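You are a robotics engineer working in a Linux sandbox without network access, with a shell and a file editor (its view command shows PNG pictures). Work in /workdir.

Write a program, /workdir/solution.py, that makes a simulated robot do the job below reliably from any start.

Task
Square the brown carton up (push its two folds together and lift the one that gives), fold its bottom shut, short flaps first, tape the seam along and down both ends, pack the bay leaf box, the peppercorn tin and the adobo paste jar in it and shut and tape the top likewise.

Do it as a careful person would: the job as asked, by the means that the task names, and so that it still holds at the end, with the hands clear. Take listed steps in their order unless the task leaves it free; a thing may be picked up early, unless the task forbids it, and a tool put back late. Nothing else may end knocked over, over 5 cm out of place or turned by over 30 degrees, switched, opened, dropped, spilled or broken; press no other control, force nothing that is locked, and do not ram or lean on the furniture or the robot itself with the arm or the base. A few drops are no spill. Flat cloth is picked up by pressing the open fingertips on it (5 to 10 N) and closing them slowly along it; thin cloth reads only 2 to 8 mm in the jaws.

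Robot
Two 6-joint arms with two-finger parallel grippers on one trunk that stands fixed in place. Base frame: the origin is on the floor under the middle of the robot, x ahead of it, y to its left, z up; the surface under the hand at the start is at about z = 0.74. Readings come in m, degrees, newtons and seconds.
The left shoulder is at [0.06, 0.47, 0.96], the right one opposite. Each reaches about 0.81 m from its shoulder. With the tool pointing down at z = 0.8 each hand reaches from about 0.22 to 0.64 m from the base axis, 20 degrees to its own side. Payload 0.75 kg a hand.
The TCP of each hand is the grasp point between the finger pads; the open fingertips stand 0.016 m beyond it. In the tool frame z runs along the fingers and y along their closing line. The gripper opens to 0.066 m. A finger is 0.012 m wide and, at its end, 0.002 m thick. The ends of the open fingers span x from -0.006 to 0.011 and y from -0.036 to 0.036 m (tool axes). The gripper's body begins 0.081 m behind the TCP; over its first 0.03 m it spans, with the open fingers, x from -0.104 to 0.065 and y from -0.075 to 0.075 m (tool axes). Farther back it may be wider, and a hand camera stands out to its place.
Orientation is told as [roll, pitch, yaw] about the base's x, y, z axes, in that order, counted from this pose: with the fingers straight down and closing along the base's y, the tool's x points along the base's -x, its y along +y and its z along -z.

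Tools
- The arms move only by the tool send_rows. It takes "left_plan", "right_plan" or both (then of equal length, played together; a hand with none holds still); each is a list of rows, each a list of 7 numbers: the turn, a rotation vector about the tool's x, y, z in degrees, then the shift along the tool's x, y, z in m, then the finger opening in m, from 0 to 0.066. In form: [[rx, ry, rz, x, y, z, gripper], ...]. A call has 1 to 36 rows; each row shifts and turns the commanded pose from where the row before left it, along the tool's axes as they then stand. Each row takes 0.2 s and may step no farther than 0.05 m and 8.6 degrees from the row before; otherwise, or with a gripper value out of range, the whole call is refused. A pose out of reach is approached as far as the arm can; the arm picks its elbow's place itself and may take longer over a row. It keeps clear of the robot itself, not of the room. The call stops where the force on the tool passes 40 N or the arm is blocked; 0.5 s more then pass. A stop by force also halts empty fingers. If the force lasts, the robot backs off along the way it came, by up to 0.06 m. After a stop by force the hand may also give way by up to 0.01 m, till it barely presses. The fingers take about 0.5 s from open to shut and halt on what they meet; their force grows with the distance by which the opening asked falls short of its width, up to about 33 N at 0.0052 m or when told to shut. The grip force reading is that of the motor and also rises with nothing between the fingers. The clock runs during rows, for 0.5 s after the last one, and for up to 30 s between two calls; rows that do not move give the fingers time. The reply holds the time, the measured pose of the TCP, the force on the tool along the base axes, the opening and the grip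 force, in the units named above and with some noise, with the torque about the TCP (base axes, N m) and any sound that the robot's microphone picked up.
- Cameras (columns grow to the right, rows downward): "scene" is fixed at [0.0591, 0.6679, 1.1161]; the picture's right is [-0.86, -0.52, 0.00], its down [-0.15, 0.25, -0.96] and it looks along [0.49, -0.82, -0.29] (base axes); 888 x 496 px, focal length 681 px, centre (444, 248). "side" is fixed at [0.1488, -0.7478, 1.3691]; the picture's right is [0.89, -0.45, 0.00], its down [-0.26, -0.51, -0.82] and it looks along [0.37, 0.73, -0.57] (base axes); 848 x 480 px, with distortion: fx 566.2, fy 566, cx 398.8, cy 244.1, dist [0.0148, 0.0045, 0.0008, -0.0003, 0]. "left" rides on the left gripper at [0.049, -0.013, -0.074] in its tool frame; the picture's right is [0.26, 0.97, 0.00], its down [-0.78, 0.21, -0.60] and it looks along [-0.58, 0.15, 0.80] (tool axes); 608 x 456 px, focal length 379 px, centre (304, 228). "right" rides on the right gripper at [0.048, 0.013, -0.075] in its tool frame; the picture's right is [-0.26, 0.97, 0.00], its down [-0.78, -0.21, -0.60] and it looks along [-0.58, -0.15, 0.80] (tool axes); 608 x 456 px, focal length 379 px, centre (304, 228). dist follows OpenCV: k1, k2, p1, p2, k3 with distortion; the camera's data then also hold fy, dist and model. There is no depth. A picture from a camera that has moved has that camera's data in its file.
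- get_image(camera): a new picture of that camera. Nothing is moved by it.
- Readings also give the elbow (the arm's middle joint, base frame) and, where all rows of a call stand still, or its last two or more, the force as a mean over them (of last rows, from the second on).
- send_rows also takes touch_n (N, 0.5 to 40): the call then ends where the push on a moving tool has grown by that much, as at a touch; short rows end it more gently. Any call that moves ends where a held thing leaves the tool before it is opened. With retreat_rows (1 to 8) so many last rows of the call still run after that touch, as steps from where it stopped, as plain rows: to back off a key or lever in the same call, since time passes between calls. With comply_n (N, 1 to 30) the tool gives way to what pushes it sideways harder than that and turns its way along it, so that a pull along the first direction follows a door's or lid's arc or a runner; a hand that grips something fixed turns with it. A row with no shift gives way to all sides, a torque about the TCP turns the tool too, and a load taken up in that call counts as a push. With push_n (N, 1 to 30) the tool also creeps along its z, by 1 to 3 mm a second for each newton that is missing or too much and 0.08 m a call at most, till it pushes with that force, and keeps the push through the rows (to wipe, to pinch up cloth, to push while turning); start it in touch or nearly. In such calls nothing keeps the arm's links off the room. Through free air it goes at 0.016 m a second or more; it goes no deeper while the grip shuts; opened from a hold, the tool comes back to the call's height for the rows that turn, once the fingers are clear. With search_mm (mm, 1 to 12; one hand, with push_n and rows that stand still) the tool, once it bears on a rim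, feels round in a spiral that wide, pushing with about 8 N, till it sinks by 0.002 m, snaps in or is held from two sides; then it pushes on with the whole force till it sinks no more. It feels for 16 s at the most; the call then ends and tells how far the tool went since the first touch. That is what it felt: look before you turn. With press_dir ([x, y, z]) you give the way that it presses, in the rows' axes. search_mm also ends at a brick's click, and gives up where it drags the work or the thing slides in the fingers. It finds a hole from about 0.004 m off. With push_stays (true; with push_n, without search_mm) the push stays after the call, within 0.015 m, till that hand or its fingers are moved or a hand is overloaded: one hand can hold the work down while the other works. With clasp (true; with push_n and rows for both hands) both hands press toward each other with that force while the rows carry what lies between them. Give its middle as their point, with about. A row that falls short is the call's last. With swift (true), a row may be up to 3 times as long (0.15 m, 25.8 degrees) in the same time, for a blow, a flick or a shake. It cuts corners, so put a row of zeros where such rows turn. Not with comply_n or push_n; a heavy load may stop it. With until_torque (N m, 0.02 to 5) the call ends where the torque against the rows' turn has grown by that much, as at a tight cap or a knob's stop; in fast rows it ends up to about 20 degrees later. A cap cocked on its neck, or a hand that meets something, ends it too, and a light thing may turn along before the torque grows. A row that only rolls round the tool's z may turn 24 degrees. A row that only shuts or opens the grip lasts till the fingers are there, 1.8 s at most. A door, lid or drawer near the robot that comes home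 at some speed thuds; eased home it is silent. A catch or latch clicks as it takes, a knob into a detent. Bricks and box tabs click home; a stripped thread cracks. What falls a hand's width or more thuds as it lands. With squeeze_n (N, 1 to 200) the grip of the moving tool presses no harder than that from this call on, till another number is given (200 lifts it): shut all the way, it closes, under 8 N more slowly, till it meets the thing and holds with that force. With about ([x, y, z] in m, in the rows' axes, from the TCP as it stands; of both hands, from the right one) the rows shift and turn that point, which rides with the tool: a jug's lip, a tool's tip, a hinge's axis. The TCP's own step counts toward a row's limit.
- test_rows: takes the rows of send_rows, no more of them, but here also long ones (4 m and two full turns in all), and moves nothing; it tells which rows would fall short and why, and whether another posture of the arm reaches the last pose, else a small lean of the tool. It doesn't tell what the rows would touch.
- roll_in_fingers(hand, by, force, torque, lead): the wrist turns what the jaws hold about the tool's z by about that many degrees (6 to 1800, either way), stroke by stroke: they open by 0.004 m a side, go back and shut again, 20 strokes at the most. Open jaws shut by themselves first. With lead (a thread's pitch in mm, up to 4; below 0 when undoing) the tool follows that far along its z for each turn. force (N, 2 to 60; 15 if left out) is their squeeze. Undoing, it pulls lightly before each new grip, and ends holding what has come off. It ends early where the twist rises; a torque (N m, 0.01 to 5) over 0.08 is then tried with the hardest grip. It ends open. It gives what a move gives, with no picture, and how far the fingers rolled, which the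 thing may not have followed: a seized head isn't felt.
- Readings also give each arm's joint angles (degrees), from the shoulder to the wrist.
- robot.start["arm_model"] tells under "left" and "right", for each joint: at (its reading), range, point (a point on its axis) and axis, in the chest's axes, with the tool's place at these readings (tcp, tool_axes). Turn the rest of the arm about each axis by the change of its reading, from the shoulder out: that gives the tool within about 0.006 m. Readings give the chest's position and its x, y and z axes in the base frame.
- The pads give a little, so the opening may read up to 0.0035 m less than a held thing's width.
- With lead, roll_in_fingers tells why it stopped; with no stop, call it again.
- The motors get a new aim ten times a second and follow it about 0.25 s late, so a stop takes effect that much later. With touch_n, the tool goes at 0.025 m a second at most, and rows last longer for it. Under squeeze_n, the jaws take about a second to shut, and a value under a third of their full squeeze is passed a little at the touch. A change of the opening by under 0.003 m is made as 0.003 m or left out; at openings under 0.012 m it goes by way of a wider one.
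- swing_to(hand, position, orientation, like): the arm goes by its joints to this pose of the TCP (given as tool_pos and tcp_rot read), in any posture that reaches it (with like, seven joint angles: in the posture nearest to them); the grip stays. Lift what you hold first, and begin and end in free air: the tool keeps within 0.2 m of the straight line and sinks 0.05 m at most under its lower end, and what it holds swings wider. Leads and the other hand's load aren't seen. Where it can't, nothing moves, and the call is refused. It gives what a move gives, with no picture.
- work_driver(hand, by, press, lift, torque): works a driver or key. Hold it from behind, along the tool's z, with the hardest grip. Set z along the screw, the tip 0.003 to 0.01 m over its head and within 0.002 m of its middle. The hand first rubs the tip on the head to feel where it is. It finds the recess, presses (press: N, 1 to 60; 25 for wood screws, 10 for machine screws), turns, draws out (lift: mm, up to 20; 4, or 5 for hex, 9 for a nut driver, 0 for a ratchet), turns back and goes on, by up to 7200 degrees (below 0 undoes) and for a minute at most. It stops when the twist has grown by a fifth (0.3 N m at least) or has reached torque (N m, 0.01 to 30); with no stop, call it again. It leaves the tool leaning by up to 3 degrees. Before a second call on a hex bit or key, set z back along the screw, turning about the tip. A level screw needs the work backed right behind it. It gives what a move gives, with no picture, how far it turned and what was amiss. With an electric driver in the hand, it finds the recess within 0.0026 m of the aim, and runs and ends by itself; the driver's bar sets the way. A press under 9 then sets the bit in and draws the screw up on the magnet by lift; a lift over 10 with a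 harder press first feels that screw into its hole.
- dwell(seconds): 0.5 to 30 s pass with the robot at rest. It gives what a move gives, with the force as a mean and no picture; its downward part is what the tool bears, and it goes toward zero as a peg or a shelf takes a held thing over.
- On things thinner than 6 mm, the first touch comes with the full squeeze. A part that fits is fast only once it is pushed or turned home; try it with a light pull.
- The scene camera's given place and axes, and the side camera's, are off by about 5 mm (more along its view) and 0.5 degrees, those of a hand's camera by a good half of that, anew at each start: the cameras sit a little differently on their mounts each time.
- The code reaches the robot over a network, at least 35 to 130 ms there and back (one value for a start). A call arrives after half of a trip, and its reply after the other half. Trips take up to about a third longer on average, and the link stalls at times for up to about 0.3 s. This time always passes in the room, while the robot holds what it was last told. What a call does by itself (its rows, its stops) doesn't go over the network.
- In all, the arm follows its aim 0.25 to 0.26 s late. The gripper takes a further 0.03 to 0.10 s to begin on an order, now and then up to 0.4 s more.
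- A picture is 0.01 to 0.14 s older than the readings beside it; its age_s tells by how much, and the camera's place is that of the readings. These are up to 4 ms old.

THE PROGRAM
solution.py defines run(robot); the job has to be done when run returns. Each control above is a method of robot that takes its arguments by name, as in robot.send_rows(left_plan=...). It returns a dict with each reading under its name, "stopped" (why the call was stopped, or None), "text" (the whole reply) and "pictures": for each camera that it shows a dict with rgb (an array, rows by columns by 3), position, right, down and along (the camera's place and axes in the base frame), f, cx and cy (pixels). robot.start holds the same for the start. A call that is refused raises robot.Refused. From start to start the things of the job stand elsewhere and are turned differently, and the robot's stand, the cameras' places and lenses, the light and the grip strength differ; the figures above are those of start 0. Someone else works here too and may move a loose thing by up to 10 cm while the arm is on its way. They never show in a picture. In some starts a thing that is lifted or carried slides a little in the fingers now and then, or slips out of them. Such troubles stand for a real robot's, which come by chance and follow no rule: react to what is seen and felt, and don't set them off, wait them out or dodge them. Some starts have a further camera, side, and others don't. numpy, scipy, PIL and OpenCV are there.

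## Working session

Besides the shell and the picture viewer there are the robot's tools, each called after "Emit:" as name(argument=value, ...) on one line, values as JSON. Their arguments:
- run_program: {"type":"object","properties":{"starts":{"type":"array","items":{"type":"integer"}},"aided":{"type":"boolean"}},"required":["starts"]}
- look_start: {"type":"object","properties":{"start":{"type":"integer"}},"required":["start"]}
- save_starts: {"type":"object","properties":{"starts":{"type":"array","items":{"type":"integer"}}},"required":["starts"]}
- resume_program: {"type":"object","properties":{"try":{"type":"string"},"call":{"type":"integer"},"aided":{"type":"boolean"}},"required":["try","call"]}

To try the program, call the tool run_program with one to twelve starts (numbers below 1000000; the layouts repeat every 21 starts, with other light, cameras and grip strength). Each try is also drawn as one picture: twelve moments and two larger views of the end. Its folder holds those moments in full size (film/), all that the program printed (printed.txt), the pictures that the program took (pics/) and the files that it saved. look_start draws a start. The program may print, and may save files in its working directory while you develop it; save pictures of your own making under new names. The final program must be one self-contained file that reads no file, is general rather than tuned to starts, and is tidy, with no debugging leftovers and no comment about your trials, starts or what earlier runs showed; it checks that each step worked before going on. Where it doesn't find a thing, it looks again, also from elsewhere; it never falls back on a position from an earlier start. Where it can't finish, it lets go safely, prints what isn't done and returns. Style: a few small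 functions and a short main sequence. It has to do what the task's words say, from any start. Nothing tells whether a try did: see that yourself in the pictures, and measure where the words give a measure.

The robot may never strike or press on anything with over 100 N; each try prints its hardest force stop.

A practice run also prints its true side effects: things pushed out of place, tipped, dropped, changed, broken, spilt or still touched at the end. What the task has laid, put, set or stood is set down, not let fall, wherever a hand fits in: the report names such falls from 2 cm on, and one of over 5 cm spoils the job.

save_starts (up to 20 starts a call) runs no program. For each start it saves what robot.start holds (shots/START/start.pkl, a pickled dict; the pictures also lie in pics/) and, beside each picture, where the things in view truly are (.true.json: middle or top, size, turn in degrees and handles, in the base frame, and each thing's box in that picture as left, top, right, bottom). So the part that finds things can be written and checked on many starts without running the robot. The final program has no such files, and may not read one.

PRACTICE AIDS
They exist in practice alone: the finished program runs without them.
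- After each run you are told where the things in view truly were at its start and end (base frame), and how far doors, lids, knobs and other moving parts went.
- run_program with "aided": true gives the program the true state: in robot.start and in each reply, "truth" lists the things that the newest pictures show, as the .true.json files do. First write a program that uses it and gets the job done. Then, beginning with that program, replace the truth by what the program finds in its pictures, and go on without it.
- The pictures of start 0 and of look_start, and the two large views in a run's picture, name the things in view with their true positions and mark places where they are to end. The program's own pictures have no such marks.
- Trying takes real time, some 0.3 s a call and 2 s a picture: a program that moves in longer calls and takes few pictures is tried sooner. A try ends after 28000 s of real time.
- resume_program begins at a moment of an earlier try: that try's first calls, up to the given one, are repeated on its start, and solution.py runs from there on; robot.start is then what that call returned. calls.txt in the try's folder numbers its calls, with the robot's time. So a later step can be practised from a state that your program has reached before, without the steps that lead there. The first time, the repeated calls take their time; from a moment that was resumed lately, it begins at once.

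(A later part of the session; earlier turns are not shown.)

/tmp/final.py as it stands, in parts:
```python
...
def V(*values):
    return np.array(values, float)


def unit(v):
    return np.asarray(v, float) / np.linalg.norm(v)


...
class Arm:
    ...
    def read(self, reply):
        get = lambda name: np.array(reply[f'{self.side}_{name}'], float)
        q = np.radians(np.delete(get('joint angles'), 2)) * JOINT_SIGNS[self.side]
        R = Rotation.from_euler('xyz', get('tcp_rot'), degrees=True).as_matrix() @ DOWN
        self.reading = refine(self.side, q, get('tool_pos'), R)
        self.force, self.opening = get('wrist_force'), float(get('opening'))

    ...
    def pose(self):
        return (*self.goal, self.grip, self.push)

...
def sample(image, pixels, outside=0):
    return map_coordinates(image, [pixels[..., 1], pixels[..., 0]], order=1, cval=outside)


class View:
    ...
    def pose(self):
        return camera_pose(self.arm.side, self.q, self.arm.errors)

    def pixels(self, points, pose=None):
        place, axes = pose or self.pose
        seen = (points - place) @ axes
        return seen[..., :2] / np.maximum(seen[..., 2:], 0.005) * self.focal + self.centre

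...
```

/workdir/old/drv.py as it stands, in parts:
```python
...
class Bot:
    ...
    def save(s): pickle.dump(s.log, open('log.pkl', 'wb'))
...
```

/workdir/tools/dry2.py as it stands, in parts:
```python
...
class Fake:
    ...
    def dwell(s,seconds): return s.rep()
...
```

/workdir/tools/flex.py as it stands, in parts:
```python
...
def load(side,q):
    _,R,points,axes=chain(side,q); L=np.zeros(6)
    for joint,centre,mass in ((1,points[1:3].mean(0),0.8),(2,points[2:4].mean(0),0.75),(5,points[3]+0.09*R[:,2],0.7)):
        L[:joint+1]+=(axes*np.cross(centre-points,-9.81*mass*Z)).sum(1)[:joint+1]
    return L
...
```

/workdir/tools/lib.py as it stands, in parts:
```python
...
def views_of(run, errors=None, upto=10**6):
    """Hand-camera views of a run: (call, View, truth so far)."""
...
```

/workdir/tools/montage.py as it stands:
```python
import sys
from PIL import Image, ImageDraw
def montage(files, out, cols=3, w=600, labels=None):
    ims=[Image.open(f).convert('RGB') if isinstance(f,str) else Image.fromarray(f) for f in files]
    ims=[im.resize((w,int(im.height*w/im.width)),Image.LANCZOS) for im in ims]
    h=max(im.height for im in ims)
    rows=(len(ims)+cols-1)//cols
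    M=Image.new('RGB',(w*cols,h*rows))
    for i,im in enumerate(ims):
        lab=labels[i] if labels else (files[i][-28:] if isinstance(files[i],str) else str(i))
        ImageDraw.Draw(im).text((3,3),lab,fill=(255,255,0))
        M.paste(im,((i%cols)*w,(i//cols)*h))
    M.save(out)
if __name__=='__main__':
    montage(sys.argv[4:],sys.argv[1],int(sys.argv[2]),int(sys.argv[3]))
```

```bash
cd /workdir && cat dev/h2.py | sed -n 1,8p; sed -n 48,90p dev/h2.py; ls runs/096_start518; grep -H "TROUBLE" runs/0{66,67,68,69,70,72,73,74,77,78,79,82,85,88,89,95,96}_*/log.txt | grep -i "slip\|left\b.*tool\|lost\|heard\|held\|out of the" | sed 's/\/log.txt:TROUBLE//; s/runs\///' | cut -c1-170 | tail -60
```

```text
import os, pickle, time, traceback, io
np.set_printoptions(precision=3, suppress=True, linewidth=170)
DRY = False
FITS = []
LOG = open('log.txt', 'w')
def say(*a, **k): print(*a, **k, file=LOG, flush=True)
class Spy:
    def __init__(s, robot, first=0):
        out += ['|', f(V(*t['centre']) * 1000), f([t['yaw'], t['tilt']]), 'in hand', f(R.T @ (V(*t['centre']) - p) * 1000), 'old' if t['call'] != SPY.n else '']
    say(*out)
NAMES_OF_STEPS = 'survey plan square upend b_tape1 b_spin b_tape2 back stand pack1 pack2 pack3 t_tape1 t_spin t_tape2 gun'.split()
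real_run, real_insist, RealRig = run, Job.insist, Rig
def insist(job, step, times=8):
    if times == 1: return real_insist(job, step, 1)
    SPY.job = job; real_insist(job, step); name = NAMES_OF_STEPS.pop(0); say('CHECKPOINT', name, SPY.n, 't=%.0f' % SPY.rep['t'])
    if name == STOP: raise SystemError('stop')
Job.insist = insist
def Rig(robot):
    SPY.rig = RealRig(robot); return SPY.rig
def run(robot):
    global SPY
    SPY = Spy(robot)
    try: real_run(SPY)
    except Exception: say('FAILED', *[l for l in traceback.format_exc().split('\n') if 'File' in l or 'Error' in l or 'Trouble' in l][-6:], sep='\n')
    finally: pickle.dump(SPY.log, open('log.pkl', 'wb'))
calls.txt
film
film.png
log.pkl
log.txt
pics
printed.txt
solution.py
074_start417 stopped in row 14 (right hand): the held thing left the tool; the commanded pose is now the measured one @ ['<lambda>', 'pack', 'pack_one', 'pick', 'one', 'm
074_start418 stopped in row 5 (right hand): the held thing left the tool; the commanded pose is now the measured one @ ['tape_end', 'tape_half', 'go', 'move']
074_start420 stopped in row 11 (right hand): the held thing left the tool; the commanded pose is now the measured one @ ['tape_end', 'fetch_gun', 'take_gun', 'move']
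077_start424 stopped in row 10 (right hand): the held thing left the tool; the commanded pose is now the measured one @ ['back', 'fetch_gun', 'bring_round', 'travel', 'mo
078_start433 the tape gun was heard to fall
078_start433 the tape gun was heard to fall
078_start434 the tape gun was heard to fall
078_start434 the tape gun was heard to fall
078_start434 stopped in row 11 (right hand): the held thing left the tool; the commanded pose is now the measured one @ ['<lambda>', 'drop', 'fetch_gun', 'take_gun', 'mov
078_start434 the tape gun was heard to fall
078_start434 stopped in row 3 (right hand): the held thing left the tool; the commanded pose is now the measured one @ ['back', 'lay_gun', 'lay_gun_down', 'go', 'move']
078_start434 the tape gun was heard to fall
078_start434 stopped in row 6 (right hand): the held thing left the tool; the commanded pose is now the measured one @ ['withdraw', 'find_lying', 'turn_gun_over', 'go', '
078_start434 the tape gun was heard to fall
078_start434 stopped in row 11 (right hand): the held thing left the tool; the commanded pose is now the measured one @ ['back', 'fetch_gun', 'take_gun', 'move']
078_start435 the tape gun was heard to fall
078_start435 the tape gun was heard to fall
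078_start436 the tape gun was heard to fall
078_start436 the tape gun was heard to fall
078_start436 the tape gun was heard to fall
078_start436 the tape gun was heard to fall
078_start436 the tape gun was heard to fall
078_start437 the tape gun was heard to fall
078_start437 the tape gun was heard to fall
078_start437 the tape gun was heard to fall
078_start437 the tape gun was heard to fall
078_start437 the tape gun was heard to fall
078_start438 the tape gun was heard to fall
078_start438 the tape gun was heard to fall
078_start438 the tape gun was heard to fall
078_start438 the tape gun was heard to fall
078_start438 the tape gun was heard to fall
078_start439 the tape gun was heard to fall
078_start439 stopped in row 5 (right hand): the held thing left the tool; the commanded pose is now the measured one @ ['back', 'fetch_gun', 'take_gun', 'move']
078_start439 the tape gun was heard to fall
078_start439 the tape gun was heard to fall
078_start439 the tape gun was heard to fall
078_start439 the tape gun was heard to fall
078_start440 stopped in row 2 (left hand): the force on the tool passed its limit at 40 N (the readings are from after the stop); the commanded pose is now the measured o
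078_start440 the tape gun was heard to fall
078_start440 the tape gun was heard to fall
078_start440 the tape gun was heard to fall
078_start440 the tape gun was heard to fall
078_start440 the tape gun was heard to fall
079_start444 the bay leaf box is not in the fingers @ ['<lambda>', 'pack', 'pack_one', 'pick', 'check_held']
079_start444 stopped in row 6 (left hand): the held thing left the tool; the commanded pose is now the measured one @ ['withdraw', 'move']
079_start445 stopped in row 7 (left hand): the held thing left the tool; the commanded pose is now the measured one @ ['<lambda>', 'pack', 'pack_one', 'put_down', 'send',
079_start450 stopped in row 6 (left hand): the held thing left the tool; the commanded pose is now the measured one @ ['<lambda>', 'pack', 'pack_one', 'put_down', 'send',
082_start455 stopped in row 14 (right hand): the held thing left the tool; the commanded pose is now the measured one @ ['<lambda>', 'pack', 'pack_one', 'lift_up', 'one',
082_start458 stopped in row 7 (right hand): the held thing left the tool; the commanded pose is now the measured one @ ['make_room', 'fetch_gun', 'take_gun', 'move']
082_start458 stopped in row 3 (right hand): the held thing left the tool; the commanded pose is now the measured one @ ['make_room', 'lay_gun', 'lay_gun_down', 'go', 'mov
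082_start459 stopped in row 6 (right hand): the held thing left the tool; the commanded pose is now the measured one @ ['tape_end', 'fetch_gun', 'take_gun', 'move']
088_start479 the carton has slipped from between the hands @ ['turn_round', 'carry', 'tumble', 'check_clasp']
088_start487 stopped in row 10 (right hand): the held thing left the tool; the commanded pose is now the measured one @ ['tape_end', 'fetch_gun', 'take_gun', 'move']
088_start487 stopped in row 5 (right hand): the held thing left the tool; the commanded pose is now the measured one @ ['<lambda>', 'tape_end', 'fetch_gun', 'take_gun', '
088_start492 the carton has slipped from between the hands @ ['turn_round', 'carry', 'tumble', 'check_clasp']
089_start500 stopped in row 3 (right hand): the held thing left the tool; the commanded pose is now the measured one @ ['tape_end', 'lay_gun', 'lay_gun_down', 'go', 'move
089_start513 stopped in row 8 (right hand): the held thing left the tool; the commanded pose is now the measured one @ ['<lambda>', 'pack', 'pack_one', 'lift_up', 'one', 
096_start523 stopped in row 7 (left hand): the held thing left the tool; the commanded pose is now the measured one @ ['<lambda>', 'pack', 'pack_one', 'lift_up', 'one', '
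096_start533 stopped in row 7 (right hand): the held thing left the tool; the commanded pose is now the measured one @ ['<lambda>', 'tape_end', 'fetch_gun', 'take_gun', '
```

```bash
cd /workdir && python3 - <<'E'
import pickle,glob,numpy as np
for d in sorted(glob.glob('runs/0[6-9]*_*')):
    try: log=pickle.load(open(d+'/log.pkl','rb'))
    except Exception: continue
    seen={}
    for e in log:
        for t in e['rep'].get('truth',[]):
            if t['name'] in('peppercorn tin','adobo paste jar') and t.get('tilt',0)>60: seen.setdefault(t['name'],[]).append((e['call'],t['centre'],t['tilt']))
    if seen: print(d,{k:(v[0],v[-1]) for k,v in seen.items()})
E
for r in 074_start417 079_start444 079_start445 079_start450 082_start455 089_start513 096_start523; do echo == $r; grep -B3 -A4 "TROUBLE.*pack_one" runs/$r/log.txt | cut -c1-120 | head -9; done
```

```text
runs/073_start404 {'peppercorn tin': ((181, [0.358, 0.165, 0.77], 89), (189, [0.354, 0.176, 0.77], 89))}
runs/073_start407 {'adobo paste jar': ((184, [0.363, 0.079, 0.77], 89), (192, [0.363, 0.079, 0.77], 89))}
runs/082_start455 {'adobo paste jar': ((474, [0.403, 0.078, 0.77], 89), (715, [0.465, 0.043, 0.77], 89))}
== 074_start417
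      miss [-0.  3.  2.]
[421] gripped t=743 l:e-3/-0/-1 F3/-1/1 o66 r:e1/2/2 F3/5/1 o49 w 89.3 b 90/90/90/90 t 0/-0/0/1 350/-193/792 83/90 | 335
    call 423 stopped in row 14 (right hand): the held thing left the tool; the commanded pose is now the measured one
TROUBLE stopped in row 14 (right hand): the held thing left the tool; the commanded pose is now the measured one @ ['<la
    inside [('bay', 0), ('pep', 0), ('ado', 0)]
      saw bay leaf box [0.358 0.046] -136.9 err [4 0] -0.9  share 0.65 views 2 h 0.04 px 6972
      saw bay leaf box [0.356 0.046] -127.2 err [2 0] 8.8  share 0.36 views 2 h 0.05 px 6065
      saw bay leaf box [0.356 0.054] -35.5 err [2 8] -79.5  share 0.23 views 2 h 0.09 px 3278
== 079_start444
      saw bay leaf box [0.575 0.062] -119.3 err [5 3] -0.3  share 0.51 views 1 h 0.04 px 29624
      miss [-1.  2. -3.]
[456] gripped t=864 l:e-1/-0/1 F2/-0/8 o58 r:e-2/1/0 F4/-0/-0 o66 w 89.2 b 90/90/90/90 t 1/0/0/-0 340/-192/792 83/90 | 5
TROUBLE the bay leaf box is not in the fingers @ ['<lambda>', 'pack', 'pack_one', 'pick', 'check_held']
    call 457 stopped in row 6 (left hand): the held thing left the tool; the commanded pose is now the measured one
TROUBLE stopped in row 6 (left hand): the held thing left the tool; the commanded pose is now the measured one @ ['withd
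    inside [('bay', 0), ('pep', 1564), ('ado', 940)]
      saw bay leaf box [0.569 0.07 ] -111.9 err [2 2] 0.1  share 0.53 views 2 h 0.04 px 6795
== 079_start445
[392] lifted t=777 l:e-1/-1/-1 F0/-2/-6 o52 r:e-1/-3/-1 F2/-1/1 o66 w 89.7 b 90/90/90/90 t 1/-0/0/1 351/-182/792 84/90 |
      kept bay leaf box 27894 0.03
    call 394 stopped in row 7 (left hand): the held thing left the tool; the commanded pose is now the measured one
TROUBLE stopped in row 7 (left hand): the held thing left the tool; the commanded pose is now the measured one @ ['<lamb
    inside [('bay', 0), ('pep', 0), ('ado', 0)]
      saw bay leaf box [0.432 0.034] -143.6 err [ 0 -6] -3.6  share 0.77 views 2 h 0.04 px 10987
      saw bay leaf box [0.43  0.033] -143.5 err [-2 -7] -3.5  share 0.60 views 2 h 0.05 px 10439
      saw bay leaf box [0.407 0.039] -142.9 err [-25  -1] -2.9  share 0.28 views 2 h 0.09 px 7004
--
== 079_start450
[468] lifted t=836 l:e-3/-2/-3 F3/-1/-8 o51 r:e-5/3/3 F3/0/2 o66 w 89.5 b 90/90/90/90 t 0/-0/1/-0 311/-247/792 89/90 | 5
      kept peppercorn tin 29931 0.05
    call 470 stopped in row 6 (left hand): the held thing left the tool; the commanded pose is now the measured one
TROUBLE stopped in row 6 (left hand): the held thing left the tool; the commanded pose is now the measured one @ ['<lamb
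    inside [('bay', 5213), ('pep', 0), ('ado', 168)]
      saw peppercorn tin [0.455 0.042] -180.0 err [1 2]   share 1.00 views 2 h 0.045 px 1756
      saw peppercorn tin [0.454 0.04 ] -180.0 err [0 0]   share 0.93 views 2 h 0.045 px 3005
      saw carton [ 0.392 -0.248] -90.7 err [3 0] 0.6   w 89.5 | upr/-91/0.0/4/7/0/4 0.92 72.6k
== 082_start455
      miss [-1.  3.  1.]
[472] gripped t=880 l:e-0/4/1 F4/-0/0 o66 r:e1/2/-0 F-2/-5/4 o51 w 89.6 b 90/90/90/90 t 0/-0/1/-0 403/-238/792 92/90 | 3
    call 474 stopped in row 14 (right hand): the held thing left the tool; the commanded pose is now the measured one
TROUBLE stopped in row 14 (right hand): the held thing left the tool; the commanded pose is now the measured one @ ['<la
    MOVED adobo paste jar [0.403, 0.078, 0.77] [0.465, 0.043, 0.77] -27.0 149.0 89 calls 474 475
    inside [('bay', 5340), ('pep', 1871), ('ado', 0)]
      found adobo paste jar 0.25
      saw adobo paste jar [0.456 0.041] -180.0 err [-9 -2]   share 0.40 views 2 h 0.045 px 369
--
== 089_start513
    route peppercorn tin 3.2 Grasp(side='left', azimuth=-42.486885969526334, tilt=20, along=0, lean=0, veer=0) (array([0
      saw peppercorn tin [0.524 0.043] -180.0 err [ 0 -1]   share 0.88 views 2 h 0.045 px 2630
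      saw peppercorn tin [0.524 0.043] -180.0 err [57  6]   share 0.00 views 1 h 0.045 px -11857
TROUBLE the peppercorn tin has moved @ ['<lambda>', 'pack', 'pack_one', 'close_on', 'hover_over']
      saw carton [ 0.405 -0.255] -91.2 err [ 3 -2] 0.6   w 89.7 | upr/-91/0.0/4/7/-0/5 0.90 65.9k
    route peppercorn tin 3.2 Grasp(side='left', azimuth=-42.5867289902785, tilt=20, along=0, lean=0, veer=0) (array([0.3
      saw peppercorn tin [0.467 0.036] -180.0 err [ 0 -1]   share 1.00 views 2 h 0.045 px 3022
    route peppercorn tin 1.0 Grasp(side='right', azimuth=np.float64(51.17819797683179), tilt=34, along=0.0, lean=0, veer
--
== 096_start523
      saw bay leaf box [0.671 0.118] -72.3 err [ 1 -4] -0.3  share 0.88 views 2 h 0.04 px 8185
      saw bay leaf box [0.677 0.109] -73.1 err [  7 -13] -1.1  share 0.81 views 1 h 0.04 px 16125
      saw bay leaf box [0.672 0.129] -68.3 err [2 7] 3.7  share 0.21 views 1 h 0.04 px 26698
TROUBLE the bay leaf box has moved @ ['<lambda>', 'pack', 'pack_one', 'close_on', 'hover_over']
      saw carton [ 0.427 -0.194] -97.6 err [ 1 -7] -0.2   w 89.6 | upr/-98/0.0/5/7/0/4 0.88 83.8k
    route bay leaf box 6.4 Grasp(side='left', azimuth=-72.25149419521368, tilt=48, along=-0.025, lean=0, veer=12) (array
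      saw bay leaf box [0.671 0.118] -72.2 err [ 1 -4] -0.2  share 0.89 views 2 h 0.04 px 8311
      saw bay leaf box [0.676 0.11 ] -72.8 err [  6 -12] -0.8  share 0.83 views 1 h 0.04 px 15659
--
```

```bash
cd /workdir && sed -n 1686,1800p solution.py
```

```text
Grasp = namedtuple('Grasp', 'side azimuth tilt along lean veer', defaults=(0, 0))
PACKING_TILT = 27
LIFT = {'left': 0.08, 'right': 0.2}              # the right hand has to pass over the carton
SLOTS = {BAY.name: (-1, 1), TIN.name: (1, 1), JAR.name: (1, -1)}      # corners of the carton


def grasping(kind, item, grasp, grip=OPEN):
    way = heading(grasp.azimuth)
    axes = turn(way, grasp.lean) @ pointing(grasp.azimuth + grasp.veer, grasp.tilt)
    return item.at(0, 0, kind.hull[3] - 0.009) + way * grasp.along, axes, grip, NONE


def grasp_cost(room, kind, item, grasp):
    pose = grasping(kind, item, grasp)
    stages = pose, raised(pose, LIFT[grasp.side])
    if any(inverse(grasp.side, *stage[:2]) is None for stage in stages):
        return 1000.0
    return float(max(room.strain(grasp.side, stage, (kind, TRAY), 0.013) for stage in stages))


def tilted(kind, azimuth, more):
    """A grasp that will do for packing."""
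    return Grasp('right', azimuth, PACKING_TILT + more, 0.02 * (kind is BAY))


def packing_grasp(room, kind, item):
    """The cost of the best grasp with which the right hand can put a thing into the carton, and that grasp."""
    radial = bearing(item.place - SHOULDER['right'])
    azimuths = (item.yaw, item.yaw + 180) if kind.period else radial + np.arange(-60, 61, 15)
    grasps = [tilted(kind, azimuth, more) for azimuth in azimuths for more in (0, 7, 14)]
    unease = lambda grasp: 1 - cosd(grasp.azimuth - radial) + over(grasp.tilt, PACKING_TILT, 7)
    return min((grasp_cost(room, kind, item, grasp) + unease(grasp), grasp) for grasp in grasps)


def fetching_grasp(room, kind, item):
    """Likewise for any grasp of either hand that will do to bring the thing nearer."""
    grasps = []
    for side, tilt, lean in itertools.product(SHOULDER, (5, 20, 30, 40, 48), (0, -7, 7, -14, 14, -20, 20)):
        if kind.period:
            ways = itertools.product((item.yaw, item.yaw + 180), (0, -0.025, 0.025), (0, -12, 12))
        else:
            ways = [(bearing(item.place - SHOULDER[side]) + turned, 0, 0) for turned in range(-90, 91, 15)]
        grasps += [Grasp(side, azimuth, tilt, along, lean, veer) for azimuth, along, veer in ways]
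    twist = lambda grasp: 0.3 * (1 - cosd(grasp.azimuth - bearing(item.place - SHOULDER[grasp.side])))
    unease = lambda grasp: np.sum((V(*grasp[2:]) / V(45, 0.03, 10, 10)) ** 2) + twist(grasp)
    return min((grasp_cost(room, kind, item, grasp) + unease(grasp), grasp) for grasp in grasps)


def halfway(room, kind, grasp):
    """The best free spot for the right hand to take a thing over: its cost, its site and the grasp to set it down."""
    tray, best = room.site(TRAY), (np.inf, None, None)
    for x, y, yaw in itertools.product(np.arange(room.front + 0.04, room.back - 0.03, 0.015),
                                       np.arange(-0.01, 0.19, 0.015), (35, 55, 75, 95)):
        item = Site(V(x, y, TABLE), yaw)
        foot = item.points(rim_points(kind))
        on_tray = np.all(np.abs((foot - tray.place) @ tray.axes)[:, :2] < V(0.069, 0.114))
        cost = over(-room.gap(foot, (kind, TRAY) if on_tray else (kind,)), -0.018, 0.005) + ((y - 0.07) / 0.1) ** 2
        if cost < min(best[0], 8):
            cost += min(grasp_cost(room, kind, item, tilted(kind, yaw, more)) + more / 7 for more in (0, 7))
            for azimuth in (yaw, yaw - 180) if kind.period else (yaw - 40, yaw - 130):
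                way = Grasp(grasp.side, azimuth, grasp.tilt, grasp.along)
                best = min(best, (cost + grasp_cost(room, kind, item, way), item, way), key=lambda choice: choice[0])
    return best


def route(room, kind):
    """The cost of packing a thing, its first grasp, and the spot and grasp to set it down with if it needs a second."""
    direct = *packing_grasp(room, kind, room.site(kind)), None
    if direct[0] < 3:
        return direct
    cost, grasp = fetching_grasp(room, kind, room.site(kind))
    further, *relay = halfway(room, kind, grasp)
    return direct if direct[0] < 3 + cost + further else (3 + cost + further, grasp, relay)


def check_held(arm, kind):
    if not (0.03 if kind is BAY else 0.042) < arm.opening < 0.058:
        raise Trouble(f'the {kind.name} is not in the fingers')


def close_on(rig, arm, kind, item, grasp):
    """Comes down on a thing, looking twice on the way, and shuts the fingers; returns its site."""
    send(rig, arm, raised(grasping(kind, item, grasp), LIFT[arm.side]))
    item = hover_over(rig, arm, kind, item, raised(grasping(kind, item, grasp), 0.06))
    pose = grasping(kind, item, grasp)
    wide = (pose[0] + heading(grasp.azimuth - 90) * 0.032 * sind(grasp.lean), *pose[1:])   # room for the lower finger
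    hover_over(rig, arm, kind, item, raised(wide, 0.03))
    rig.settle(arm)
    lower_round(rig, arm, raised(wide, 0.018), raised(pose, 0.016), pose)
    rig.one(arm, [(*pose[:2], 0, NONE)] * 6, squeeze_n=9 if kind is BAY else 16)
    return item


def lift_up(rig, arm, kind):
    """Lifts what is gripped; the hand's camera tells whether it has stayed as it was in the fingers."""
    check_held(arm, kind)
    before = rig.look(arm).marks(kind.colour)
    heights = 0.003, 0.008, 0.016, 0.03, LIFT[arm.side]
    rig.one(arm, arm.line(*[raised(arm.pose, height) for height in heights], step=0.018))
    check_held(arm, kind)
    after = rig.look(arm).marks(kind.colour)
    if ((before > 0.5) & (after < -0.5)).sum() > 0.3 * (before > 0.5).sum():
        raise Trouble(f'the {kind.name} has slid in the fingers')


def release(rig, arm):
    clear = in_reach(arm.side, raised((*arm.goal, OPEN), LIFT[arm.side]))
    rig.one(arm, arm.line(*[(None, None, OPEN)] * 4, clear, step=0.015))


def turn_in_place(rig, arm, kind, item, grasp):
    """A leaning grasp is too weak to lift with, so it only turns the thing till that runs along the fingers."""
    fingers = arm.goal[1][:, 2]
    straight = Grasp(arm.side, bearing(fingers), math.degrees(math.acos(-fingers[2])), grasp.along)
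    item = Site(item.place - 0.012 * heading(straight.azimuth), straight.azimuth)
```

```bash
cd /workdir && cat > /tmp/l.py <<'E'
exec(open('/workdir/tools/lib.py').read())
from PIL import Image, ImageDraw
tiles=[]
for run,name,c0,c1 in (('082_start455','adobo paste jar',475,500),('073_start404','peppercorn tin',181,999),('073_start407','adobo paste jar',184,999)):
    n=0
    for c,v,T in views_of(run):
        t=T.get(name)
        if c0<=c<=c1 and t and t['tilt']>60:
            px=v.pixels(V(*t['centre']))
            if 30<px[0]<580 and 30<px[1]<420 and sample(v.hidden,px[None])[0]==0 and n<4:
                n+=1; print(run,c,t['centre'],t['yaw'],t['tilt'],t.get('size'),v.pose[0])
                a=Image.fromarray(np.clip(v.rgb,0,255).astype(np.uint8)).crop((px[0]-75,px[1]-75,px[0]+75,px[1]+75)).resize((300,300),Image.LANCZOS)
                ImageDraw.Draw(a).text((2,2),f'{run[-3:]} {c}',fill=(0,255,255)); tiles.append(a)
im=Image.new('RGB',(1200,300*((len(tiles)+3)//4)))
for i,a in enumerate(tiles): im.paste(a,(i%4*300,i//4*300))
im.save('/tmp/m.png')
E
python3 /tmp/l.py; cat dev/h2.py | sed -n 7,47p
```

```text
082_start455 484 [0.465, 0.043, 0.77] 149.0 89 [0.053, 0.053, 0.041] [ 0.4294 -0.0875  1.0461]
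082_start455 486 [0.465, 0.043, 0.77] 149.0 89 [0.053, 0.053, 0.041] [ 0.3423 -0.0156  1.0546]
082_start455 488 [0.465, 0.043, 0.77] 149.0 89 [0.053, 0.053, 0.041] [ 0.4044 -0.112   1.1479]
082_start455 490 [0.465, 0.043, 0.77] 149.0 89 [0.053, 0.053, 0.041] [ 0.3565 -0.0757  1.1486]
class Spy:
    def __init__(s, robot, first=0):
        s.robot = robot; s.start = robot.start; s.Refused = robot.Refused; s.n = first; s.log = []; s.truth = {}; s.rig = None; s.rep = robot.start; s.note('start', {}, robot.start)
    def note(s, name, kw, rep):
        for t in rep.get('truth', []):
            n = t['name'].replace('brown carton ', ''); old = s.truth.get(n)
            if old and 'centre' in t and n in ('bay leaf box', 'peppercorn tin', 'adobo paste jar', 'pink tray', 'leaflet', 'red tape gun', 'brown carton'):
                far = all(np.linalg.norm(V(*r[h + '_tool_pos']) - c) > (0.13 if 'tin' in n or 'jar' in n or 'bay' in n else 0.22) for r in (rep, s.rep) if 'left_tool_pos' in r for h in ('left', 'right') for c in (V(*t['centre']), V(*old['centre'])))
                if (far or n in ('pink tray', 'leaflet')) and np.linalg.norm(V(*t['centre']) - old['centre']) > 0.006: say('    MOVED', n, old['centre'], t['centre'], old['yaw'], t['yaw'], t['tilt'], 'calls', old['call'], s.n)
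            s.truth[n] = dict(t, call=s.n)
        if 'left_tool_pos' in rep: s.rep = rep
        arms = {a.side: pickle.loads(pickle.dumps(a.__dict__)) for a in (s.rig.left, s.rig.right)} if s.rig else None
        s.log.append(dict(call=s.n, name=name, kw={k: v for k, v in kw.items() if 'plan' not in k}, arms=arms,
                          rep={k: ({c: {a: b for a, b in p.items() if a != 'rgb'} for c, p in v.items()} if k == 'pictures' else v) for k, v in rep.items()}))
        if name not in ('start', 'get_image'):
            for line in rep['text'].split('\n'):
                if line.strip() and not line.startswith(('t:', 'left_', 'right_', 'chest', 'left joints', 'right joints', 'truth', 'stops so far')): say('    call', s.n, line[:230])
    def __getattr__(s, name):
        def call(**kw):
            rep = getattr(s.robot, name)(**kw); s.n += 1; s.note(name, kw, rep); return rep
        return call
NAMES = {'tray': 'pink tray', 'tape gun': 'red tape gun', 'flat carton': 'brown carton'}
def told(kind, site, text):
    T = SPY.truth; out = ['      saw', kind.name, site.place[:2], '%.1f' % site.yaw]
    if kind is BOX and 'left wall' in T and 'right wall' in T:
        a, b = V(*T['left wall']['centre']), V(*T['right wall']['centre']); t = dict(centre=(a + b) / 2, yaw=bearing(b - a), call=min(T['left wall']['call'], T['right wall']['call']))
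        text += ' w %.1f' % T['left wall']['now'] + ' | ' + ' | '.join(FITS); FITS.clear()
    else: t = T.get(NAMES.get(kind.name, kind.name))
    if t:
        c = V(*t['centre']) + (heading(t['yaw']) * 0.075 if kind is FLAT else 0)
        out += ['err', ((site.place - c)[:2] * 1000).round().astype(int), '%.1f' % ((site.yaw - t['yaw'] + 90) % 180 - 90) if kind.period else '', 'old' if t['call'] < SPY.n - 4 else '']
    say(*out, text)
def peek(arm): SPY.rig.look(arm)
def show(tag='', thing=None):
    T = SPY.truth; g = lambda n: T.get(n, {}).get('now'); c = T.get('brown carton', {}); r = SPY.rig
    f = lambda v: '/'.join('-' if x is None else f'{x:.0f}' for x in v)
    out = [f"[{SPY.n}] {tag} t={SPY.rep['t']:.0f}"] + [f"{a.side[0]}:e{f((a.at[0] - a.goal[0]) * 1000)} F{f(a.force)} o{a.opening * 1000:.0f}" + (f' J{f(np.degrees(a.reading - a.target))}' if np.abs(a.reading - a.target).max() > 0.1 else '') for a in (r.left, r.right)]
    if T: out += ['w', g('left wall'), 'b', f([g(n + ' bottom flap') for n in ('left', 'right', 'front', 'back')]), 't', f([g(n + ' top flap') for n in ('left', 'right', 'front', 'back')]), f(V(*c.get('centre', (0, 0, 0))) * 1000), f([c.get('yaw'), c.get('tilt')])]
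    t = T.get('red tape gun' if thing == 1 else thing.name) if thing else None
    if t:
        arm = min(r.arms, key=lambda a: np.linalg.norm(a.at[0] - t['centre'])); p, R = arm.atTraceback (most recent call last):
  File "/tmp/l.py", line 6, in <module>
    for c,v,T in views_of(run):
                 ~~~~~~~~^^^^^
  File "<string>", line 41, in views_of
IndexError: list index out of range
```

View /tmp/m.png

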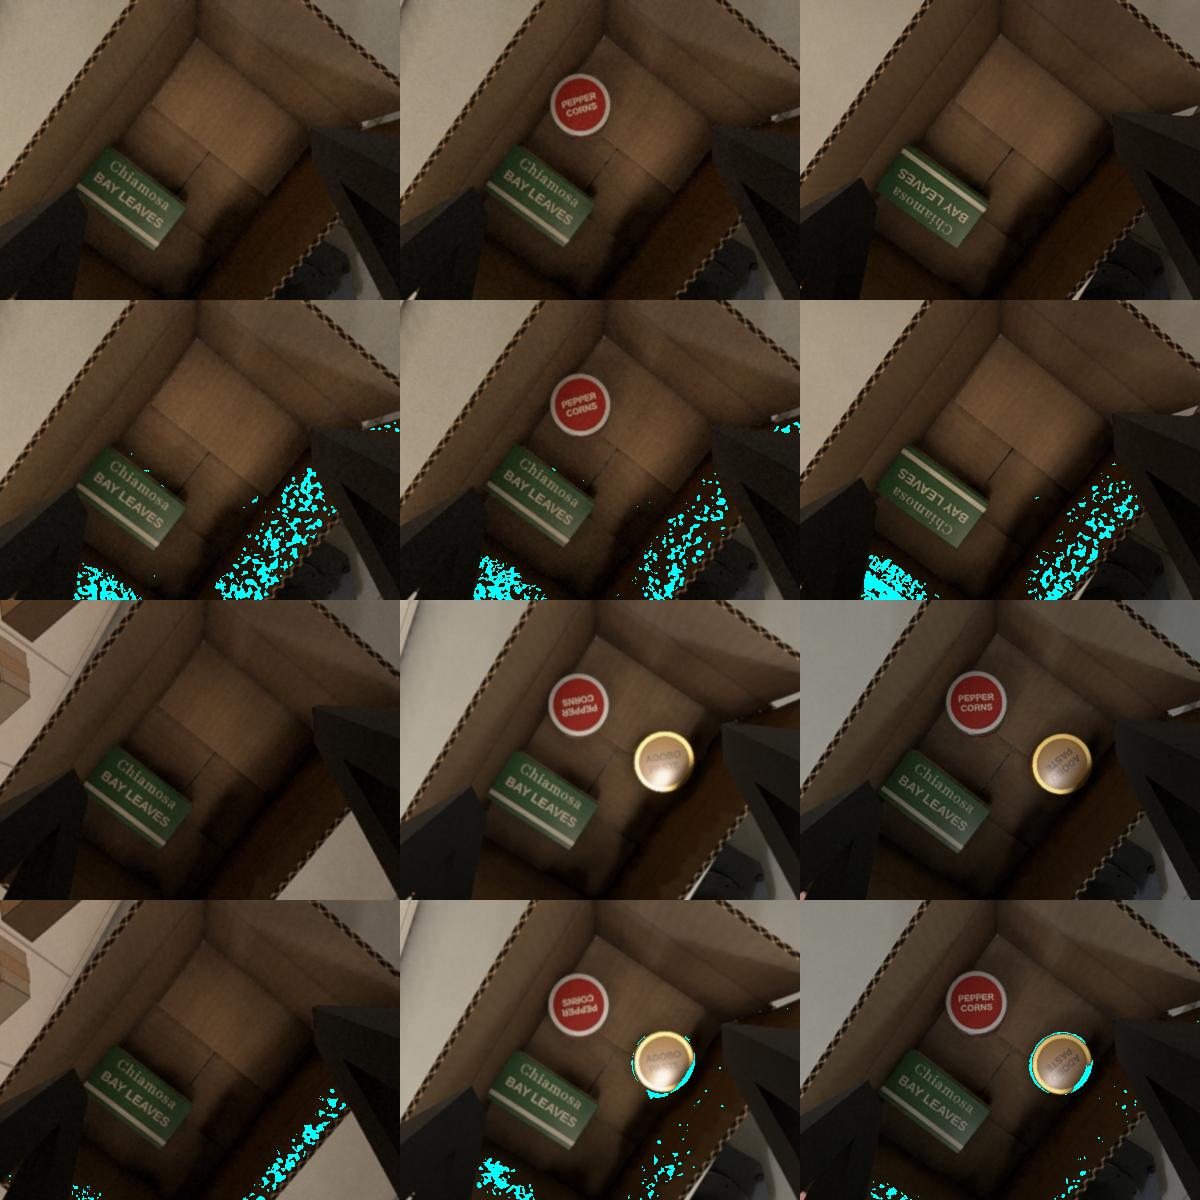

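```bash
cd /workdir && ls runs/073_start404/pics | wc -l; cat > /tmp/l.py <<'E'
exec(open('/workdir/tools/lib.py').read())
from PIL import Image, ImageDraw
tiles=[]
def tile(v,t,tag):
    px=v.pixels(V(*t['centre']))
    if not(30<px[0]<580 and 30<px[1]<420 and sample(v.hidden,px[None])[0]==0): return 0
    r=0.055*v.focal/np.linalg.norm(v.pose[0]-t['centre'])
    a=Image.fromarray(np.clip(v.rgb,0,255).astype(np.uint8)).crop((px[0]-r,px[1]-r,px[0]+r,px[1]+r)).resize((250,250),Image.LANCZOS)
    ImageDraw.Draw(a).text((2,2),tag,fill=(0,255,255)); tiles.append(a); return 1
n=0
for c,v,T in views_of('082_start455'):
    t=T.get('adobo paste jar')
    if c>475 and n<6: n+=tile(v,t,f'455 {c}')
for run in ('082_start455','096_start518','096_start523'):
  vs=views_of(run)
  for name in ('peppercorn tin','adobo paste jar'):
    c=[(abs(unit(V(*T[name]['centre'])-v.pose[0])[2]),i) for i,(c,v,T) in enumerate(vs) if name in T and c<450 and np.linalg.norm(v.pose[0]-T[name]['centre'])<0.42 and T[name]['call']>=c-1]
    for _,i in sorted(c):
        if tile(vs[i][1],vs[i][2][name],run[-3:]+' '+str(vs[i][0])): break
im=Image.new('RGB',(1500,250*((len(tiles)+5)//6)))
for i,a in enumerate(tiles): im.paste(a,(i%6*250,i//6*250))
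im.save('/tmp/m2.png')
E
python3 /tmp/l.py
```

```text
0ls: cannot access 'runs/073_start404/pics': No such file or directory
```

View /tmp/m2.png

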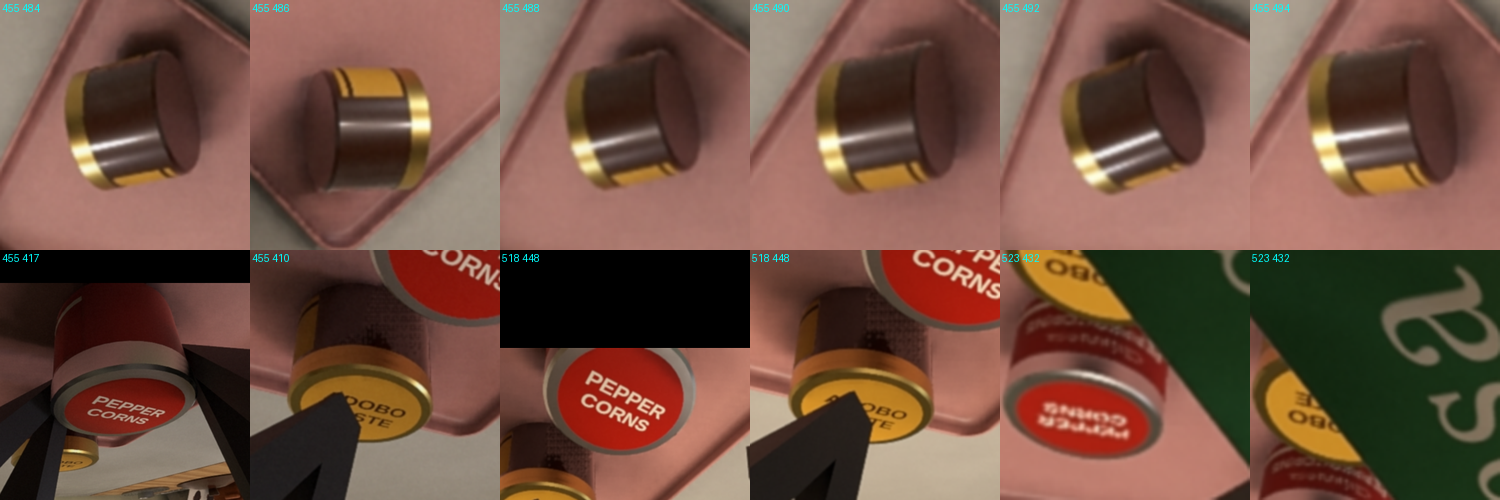

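```bash
cd /workdir && cat > solution.py <<'E'
def run(robot):
    robot.dwell(seconds=1)
E
sed -n 470,480p runs/082_start455/calls.txt; grep -n "CHECKPOINT" runs/082_start455/log.txt | tail -3; ls dev rs; grep -n "class Room" -A75 old/final_v2.py
```

```text
470 876.5 s send_rows
471 877.2 s send_rows
472 879.6 s send_rows
473 879.7 s get_image
474 883.8 s send_rows
475 886.6 s send_rows
476 887.4 s swing_to
477 890.6 s send_rows
478 890.6 s get_image
479 893.2 s send_rows
480 893.2 s get_image
201:CHECKPOINT stand 371 t=698
215:CHECKPOINT pack1 402 t=755
229:CHECKPOINT pack2 431 t=813
rs

dev:
e20.py
e21.py
e22.py
e23.py
f0.py
h2.py
harness.py
k1.py
res.py
t1.py
t2.py
t3.py
t4.py
t5.py
t6.py
t7.py
x1.py
1529:class Room:
1530-    """Where the things stand, and between which distances from the robot there is known to be bare table."""
1531-
1532-    def __init__(self, front, back):
1533-        self.front, self.back, self.things = front, back, {}
1534-        self.parking = None             # where the gun lies between its uses
1535-
1536-    def note(self, kind, site):
1537-        self.things[kind.name] = (kind, site)
1538-        return site
1539-
1540-    def site(self, kind):
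1541-        return self.things[kind.name][1]
1542-
1543-    def gap(self, points, without=()):
1544-        """The least distance from points to a thing; below zero within one."""
1545-        least = 1.0
1546-        for kind, site in self.things.values():
1547-            if not any(kind is other for other in without):
1548-                *half, radius, top = kind.hull
1549-                local = (points - site.place) @ site.axes
1550-                side = distance_beyond(*(np.abs(local[:, :2]) - half).T) - radius
1551-                least = min(least, distance_beyond(side, local[:, 2] - top).min())
1552-        return least
1553-
1554-    def crowding(self, points, without=()):
1555-        """A cost that grows as a thing's foot comes near other things or the back of the table."""
1556-        return over(-self.gap(points, without), -0.022, 0.008) + over(points[:, 0].max(), self.back - 0.005, 0.008)
1557-
1558-    def strain(self, side, pose, without=(), margin=0.018):
1559-        """A cost that grows as a hand nears the end of its reach, a straight wrist, the robot's frame or a thing."""
1560-        p, R, grip = pose[:3]
1561-        wrist = p - R[:, 2] * HAND
1562-        span, q = np.linalg.norm(wrist - SHOULDER[side]), posture(side, p, R)
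1563-        hand = p + np.vstack([HAND_POINTS, *finger_points(grip)]) @ R.T
1564-        joints = 30 if q is None else over(0.3, q[4], 0.05) + over(q[1], JOINT_MAX[1] - 0.06, 0.02)
1565-        return (joints + over(span, 0.568, 0.008) + over(0.2, span, 0.02)
1566-                + over(0.02, distance_beyond(*(hand[:, ::2] - PLATFORM).T).min(), 0.006)
1567-                + over(-self.gap(hand, without), -margin, 0.008))
1568-
1569-    def strains(self, pairs, without=()):
1570-        return [self.strain(side, pose, without) for pair in pairs for side, pose in zip(SHOULDER, pair)]
1571-
1572-
1573-def best_site(costs, liked, seeds, leeway=V(0.05, 0.05, 10), present=None):
1574-    """The site with the least costs and nearest to one that is liked; the present one if that will do."""
1575-    site = lambda x: Site(liked.place + V(x[0], x[1], 0), liked.yaw + x[2])
1576-    score = lambda x: -sum(costs(site(x))) - np.sum((x / leeway) ** 2)
1577-    x = max((climb(score, V(*seed), V(0.03, 0.03, 8)) for seed in seeds), key=score)
1578-    if present and score(V(*(present.place - liked.place)[:2], present.yaw - liked.yaw)) > score(x) - 1.5:
1579-        return present
1580-    return site(x)
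1581-
1582-
1583-SEEDS = [(0, 0, 0), (-0.06, -0.03, 0), (0.03, -0.02, -15), (0, -0.05, 20)]
1584-HOME = Site(V(0.41, -0.18, TABLE), -98)
1585-
1586-
1587-def squaring_site(room, start, without=()):
1588-    """Where both hands get at the flat carton's folds, and can clasp it once it is open."""
1589-    def costs(flat):
1590-        pairs = [(at_left_fold(flat, 0.008), at_right_fold(flat, 0, gap=0.015)),
1591-                 (at_left_fold(flat, 0.018, 0.002, 38), at_right_fold(flat, 138)),
1592-                 tumbling(flat.moved(u=-0.008), UPEND, False, 0.02)]
1593-        slid = swivelled(flat, start.yaw - flat.yaw)
1594-        return [*room.strains(pairs, without), over(0.36, flat.place[0], 0.01), 1.5 * (abs(flat.yaw - start.yaw) > 0.1),
1595-                *[room.crowding(site.points(FLAT_RIM), without) for site in (start.toward(slid, 0.6), slid, flat)]]
1596-    seeds = [(0, -0.03, start.yaw + 95), (-0.03, -0.07, start.yaw + 95), *SEEDS]
1597-    return best_site(costs, Site(V(0.4, -0.11, TABLE), -95), seeds, V(0.05, 0.05, 20), start)
1598-
1599-
1600-def swivelling_site(room, start, goal):
1601-    """Where on its way to a goal the flat carton can be swivelled."""
1602-    degrees = goal.yaw - start.yaw
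1603-
1604-    def costs(flat):
```

Emit:
resume_program(try="082_start455", call=474, aided=true)

```text
start 455: the program ran to its end; ended at 885 s after 1 calls; force stops 0; side effects: none; picture: runs/098_start455/film.png
truly, at the start (base frame, m): brown carton middle [0.414, -0.201, 0.742], turned -69.0 degrees; bay leaf box middle [0.304, 0.048, 0.762], turned 105.0 degrees; brown carton inside top [0.372, -0.217, 0.818], turned -69.0 degrees; peppercorn tin middle [0.382, 0.063, 0.764], turned 101.0 degrees; adobo paste jar middle [0.461, 0.078, 0.764], turned 101.0 degrees; pink tray middle [0.382, 0.063, 0.747], turned 101.0 degrees; brown carton back bottom flap middle [0.385, -0.373, 0.751], turned to 0.0 degrees (shut 90.0, open 0.0); brown carton back wall middle [0.468, -0.341, 0.751], turned to 178.0 degrees (shut 90.0, open 0.0); brown carton back top flap middle [0.551, -0.309, 0.751], turned to 0.0 degrees (shut 90.0, open 0.0); red tape gun middle [0.408, -0.549, 0.769], turned 16.0 degrees; brown carton front bottom flap middle [0.331, -0.233, 0.742], turned to 0.0 degrees (shut 90.0, open 0.0); brown carton left wall middle [0.401, -0.168, 0.748], turned to 2.0 degrees (shut 90.0, open 0.0); brown carton left bottom flap middle [0.322, -0.199, 0.748], turned to 0.0 degrees (shut 90.0, open 0.0); brown carton left top flap middle [0.48, -0.138, 0.748], turned to 0.0 degrees (shut 90.0, open 0.0); brown carton front top flap middle [0.497, -0.169, 0.742], turned to 0.0 degrees (shut 90.0, open 0.0); leaflet middle [0.723, -0.139, 0.873], turned -83.0 degrees
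truly, at the end (base frame, m): brown carton middle [0.403, -0.238, 0.792], turned 92.0 degrees; bay leaf box middle [0.507, -0.185, 0.765], turned 3.0 degrees; brown carton inside top [0.48, -0.235, 0.748], turned 92.0 degrees; peppercorn tin middle [0.53, -0.277, 0.768], turned 43.0 degrees; adobo paste jar middle [0.465, 0.043, 0.77], turned 149.0 degrees; pink tray middle [0.382, 0.063, 0.747], turned 101.0 degrees; brown carton right top flap middle [0.475, -0.123, 0.877], turned to -0.0 degrees (shut 90.0, open 0.0); brown carton right wall middle [0.476, -0.123, 0.792], turned to 89.6 degrees (shut 90.0, open 0.0); brown carton front top flap middle [0.403, -0.238, 0.881], turned to 0.9 degrees (shut 90.0, open 0.0); brown carton front bottom flap middle [0.441, -0.237, 0.742], turned to 90.2 degrees (shut 90.0, open 0.0); brown carton back top flap middle [0.557, -0.231, 0.881], turned to -0.2 degrees (shut 90.0, open 0.0); brown carton back bottom flap middle [0.518, -0.233, 0.742], turned to 90.2 degrees (shut 90.0, open 0.0); brown carton back wall middle [0.556, -0.231, 0.792], turned to 90.4 degrees (shut 90.0, open 0.0)
truly, parts that move: brown carton back bottom flap turns from 90 (shut) to 0 (open) degrees: 0 at the start, 0 to 90.3 on the way, 90.2 at the end; brown carton back wall turns from 90 (shut) to 0 (open) degrees: 178 at the start, 45 to 178 on the way, 90.4 at the end; brown carton back top flap turns from 90 (shut) to 0 (open) degrees: 0 at the start, -0.5 to 7.1 on the way, -0.2 at the end; brown carton front bottom flap turns from 90 (shut) to 0 (open) degrees: 0 at the start, 0 to 90.3 on the way, 90.2 at the end; brown carton left wall turns from 90 (shut) to 0 (open) degrees: 2 at the start, 2 to 135 on the way, 89.6 at the end;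 brown carton left bottom flap turns from 90 (shut) to 0 (open) degrees: 0 at the start, 0 to 122.2 on the way, 89.9 at the end; brown carton left top flap turns from 90 (shut) to 0 (open) degrees: 0 at the start, 0 to 0 on the way, 0 at the end; brown carton front top flap turns from 90 (shut) to 0 (open) degrees: 0 at the start, -2.7 to 1.9 on the way, 0.9 at the end
```

```bash
cd /workdir && cp old/final_v2.py solution.py && md5sum solution.py && diff -r src old/src_v2; cat dev/res.py; grep -n "def search" -A24 src/d_things.py; grep -n "def rim_points" -A8 src/h_plan.py; grep -n "kind is\|is BAY\|is TIN\|is JAR\|kind.name\]" src/*.py
```

```text
223672a371e2d79e9dc2847d31f24f21  solution.py
diff -r src/i_pack.py old/src_v2/i_pack.py
181,187d180
< def shows_inside(view, box, kind):
<     """Whether a thing's colour is seen on the carton's floor; deep shade is left out, as its colours are false."""
<     floor = view.cover([box.points(block((-0.105, 0.105), (-0.07, 0.07), (0.01, 0.05)))], view.pose) > view.hidden
<     light = view.rgb.max(2)[floor]
<     return ((view.marks(kind.colour)[floor] > 0.5) & (light > 0.8 * np.median(light))).sum() > 100
< 
< 
diff -r src/k_job.py old/src_v2/k_job.py
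214c214
<         """Looks into the carton, from a second place if need be, and strikes a thing off if it is seen there."""
---
>         """Looks into the carton, and strikes a thing off if it is seen there."""
216,220c216,222
<         for u in (0, 0.07):
<             if shows_inside(view_from(self.rig, self.rig.right, box.at(u, 0, 0.38), box.place, 40), box, kind):
<                 self.strike_off(kind)
<                 return True
<         return False
---
>         view = view_from(self.rig, self.rig.right, box.at(0, 0, 0.38), box.place, 40)
>         inside = view.cover([box.points(block((-0.105, 0.105), (-0.07, 0.07), (0.01, 0.05)))], view.pose)
>         say('    inside', [(k.name[:3], int((view.marks(k.colour)[inside > 0] > 0.5).sum())) for k in (BAY, TIN, JAR)])
>         if (view.marks(kind.colour)[inside > 0] > 0.5).sum() < 300:
>             return False
>         self.strike_off(kind)
>         return True
def restore(robot, run_dir, call):
    global SPY
    SPY = Spy(robot, call); L = pickle.load(open(f'/workdir/runs/{run_dir}/log.pkl', 'rb')); e = [e for e in L if e['call'] == call][-1]
    SPY.start = e['rep']; rig = Rig(SPY)
    for a in rig.arms: a.__dict__.update(pickle.loads(pickle.dumps(e['arms'][a.side]))); a.read(e['rep'])
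    return rig
def film(rig, n, cam='side', name='red tape gun', pause=0):
    for i in range(n):
        r = rig.robot.get_image(camera=cam); t = [t for t in r.get('truth', []) if t['name'] == name]
        say('   film', r.get('t'), t and (t[0]['centre'], t[0]['yaw'], t[0]['tilt']))
        if pause: time.sleep(pause)
68:def search(rig, arm, lies, near):
69-    """How a thing lies, and its site: seen twice from above its last site, or else from higher up and round about."""
70-    views, length, has_lid = [], lies[0].hull[0], lies[0] is TIN or lies[0] is JAR
71-    for du, dv, height in ((0, 0, 0), (0, 0, 0), (0, 0, 0.1),
72-                           (0, 0.12, 0.1), (0, -0.12, 0.1), (-0.12, 0, 0.1), (0.12, 0, 0.1)):
73-        spot = np.clip(near.place + V(du, dv, 0.03), V(0.28, -0.8, 0), V(0.68, 0.45, 1))
74-        away = bearing(spot - SHOULDER[arm.side])
75-        eye = spot + Z * (0.29 + height + min(length, 0.08)) - 0.08 * heading(away + 55 * (-1) ** len(views))
76-        views = [*views[-1:], view_from(rig, arm, eye, spot, away)]
77-        choices = [views, views[:1], views[1:]] if has_lid else [views]       # a lid may glare in one picture
78-        fits = [(*fit_thing(some, lie, rough), lie) for lie in lies for some in choices
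79-                if len(views) > 1 and (rough := find(some, lie, spot, 0.16 + length))]
80-        pixels, share, site, lie = max(fits, key=lambda fit: fit[0] * fit[1], default=(0, 0, None, None))
81-        if share > 0.35 and pixels > (300 if has_lid else 1000):
82-            return lie, site
83-    raise Trouble(f'the {lies[0].name} was not found')
84-
85-
86-def look_for(rig, arm, kind, near):
87-    return search(rig, arm, [kind], near)[1]
88-
89-
90-def hover_over(rig, arm, kind, site, pose):
91-    """Brings the hand to a pose over a thing, and sees from there that the thing is still where it was."""
92-    rig.one(arm, arm.line(pose))
13:def rim_points(kind):
14-    """Points round the foot of a thing."""
15-    *half, radius, _ = kind.hull
16-    steps = block(np.linspace(-1, 1, 9), (-1, 1), [0]), block((-1, 1), np.linspace(-1, 1, 9), [0])
17-    return np.array([step * V(*half, 0) + radius * unit(step) for step in np.vstack(steps)])
18-
19-
20-def distance_beyond(*excess):
21-    """The distance from a body, given how far points lie beyond its faces; below zero within it."""
src/d_things.py:70:    views, length, has_lid = [], lies[0].hull[0], lies[0] is TIN or lies[0] is JAR
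src/h_plan.py:37:        self.things[kind.name] = (kind, site)
src/h_plan.py:41:        return self.things[kind.name][1]
src/h_plan.py:47:            if not any(kind is other for other in without):
src/i_pack.py:28:    return Grasp('right', azimuth, PACKING_TILT + more, 0.02 * (kind is BAY))
src/i_pack.py:82:    if not (0.03 if kind is BAY else 0.042) < arm.opening < 0.058:
src/i_pack.py:95:    rig.one(arm, [(*pose[:2], 0, NONE)] * 6, squeeze_n=9 if kind is BAY else 16)
src/i_pack.py:154:    end, side = SLOTS[kind.name]
src/k_job.py:211:        del self.room.things[kind.name]
src/k_job.py:273:            if kind is GUN or not self.is_packed(kind):
```

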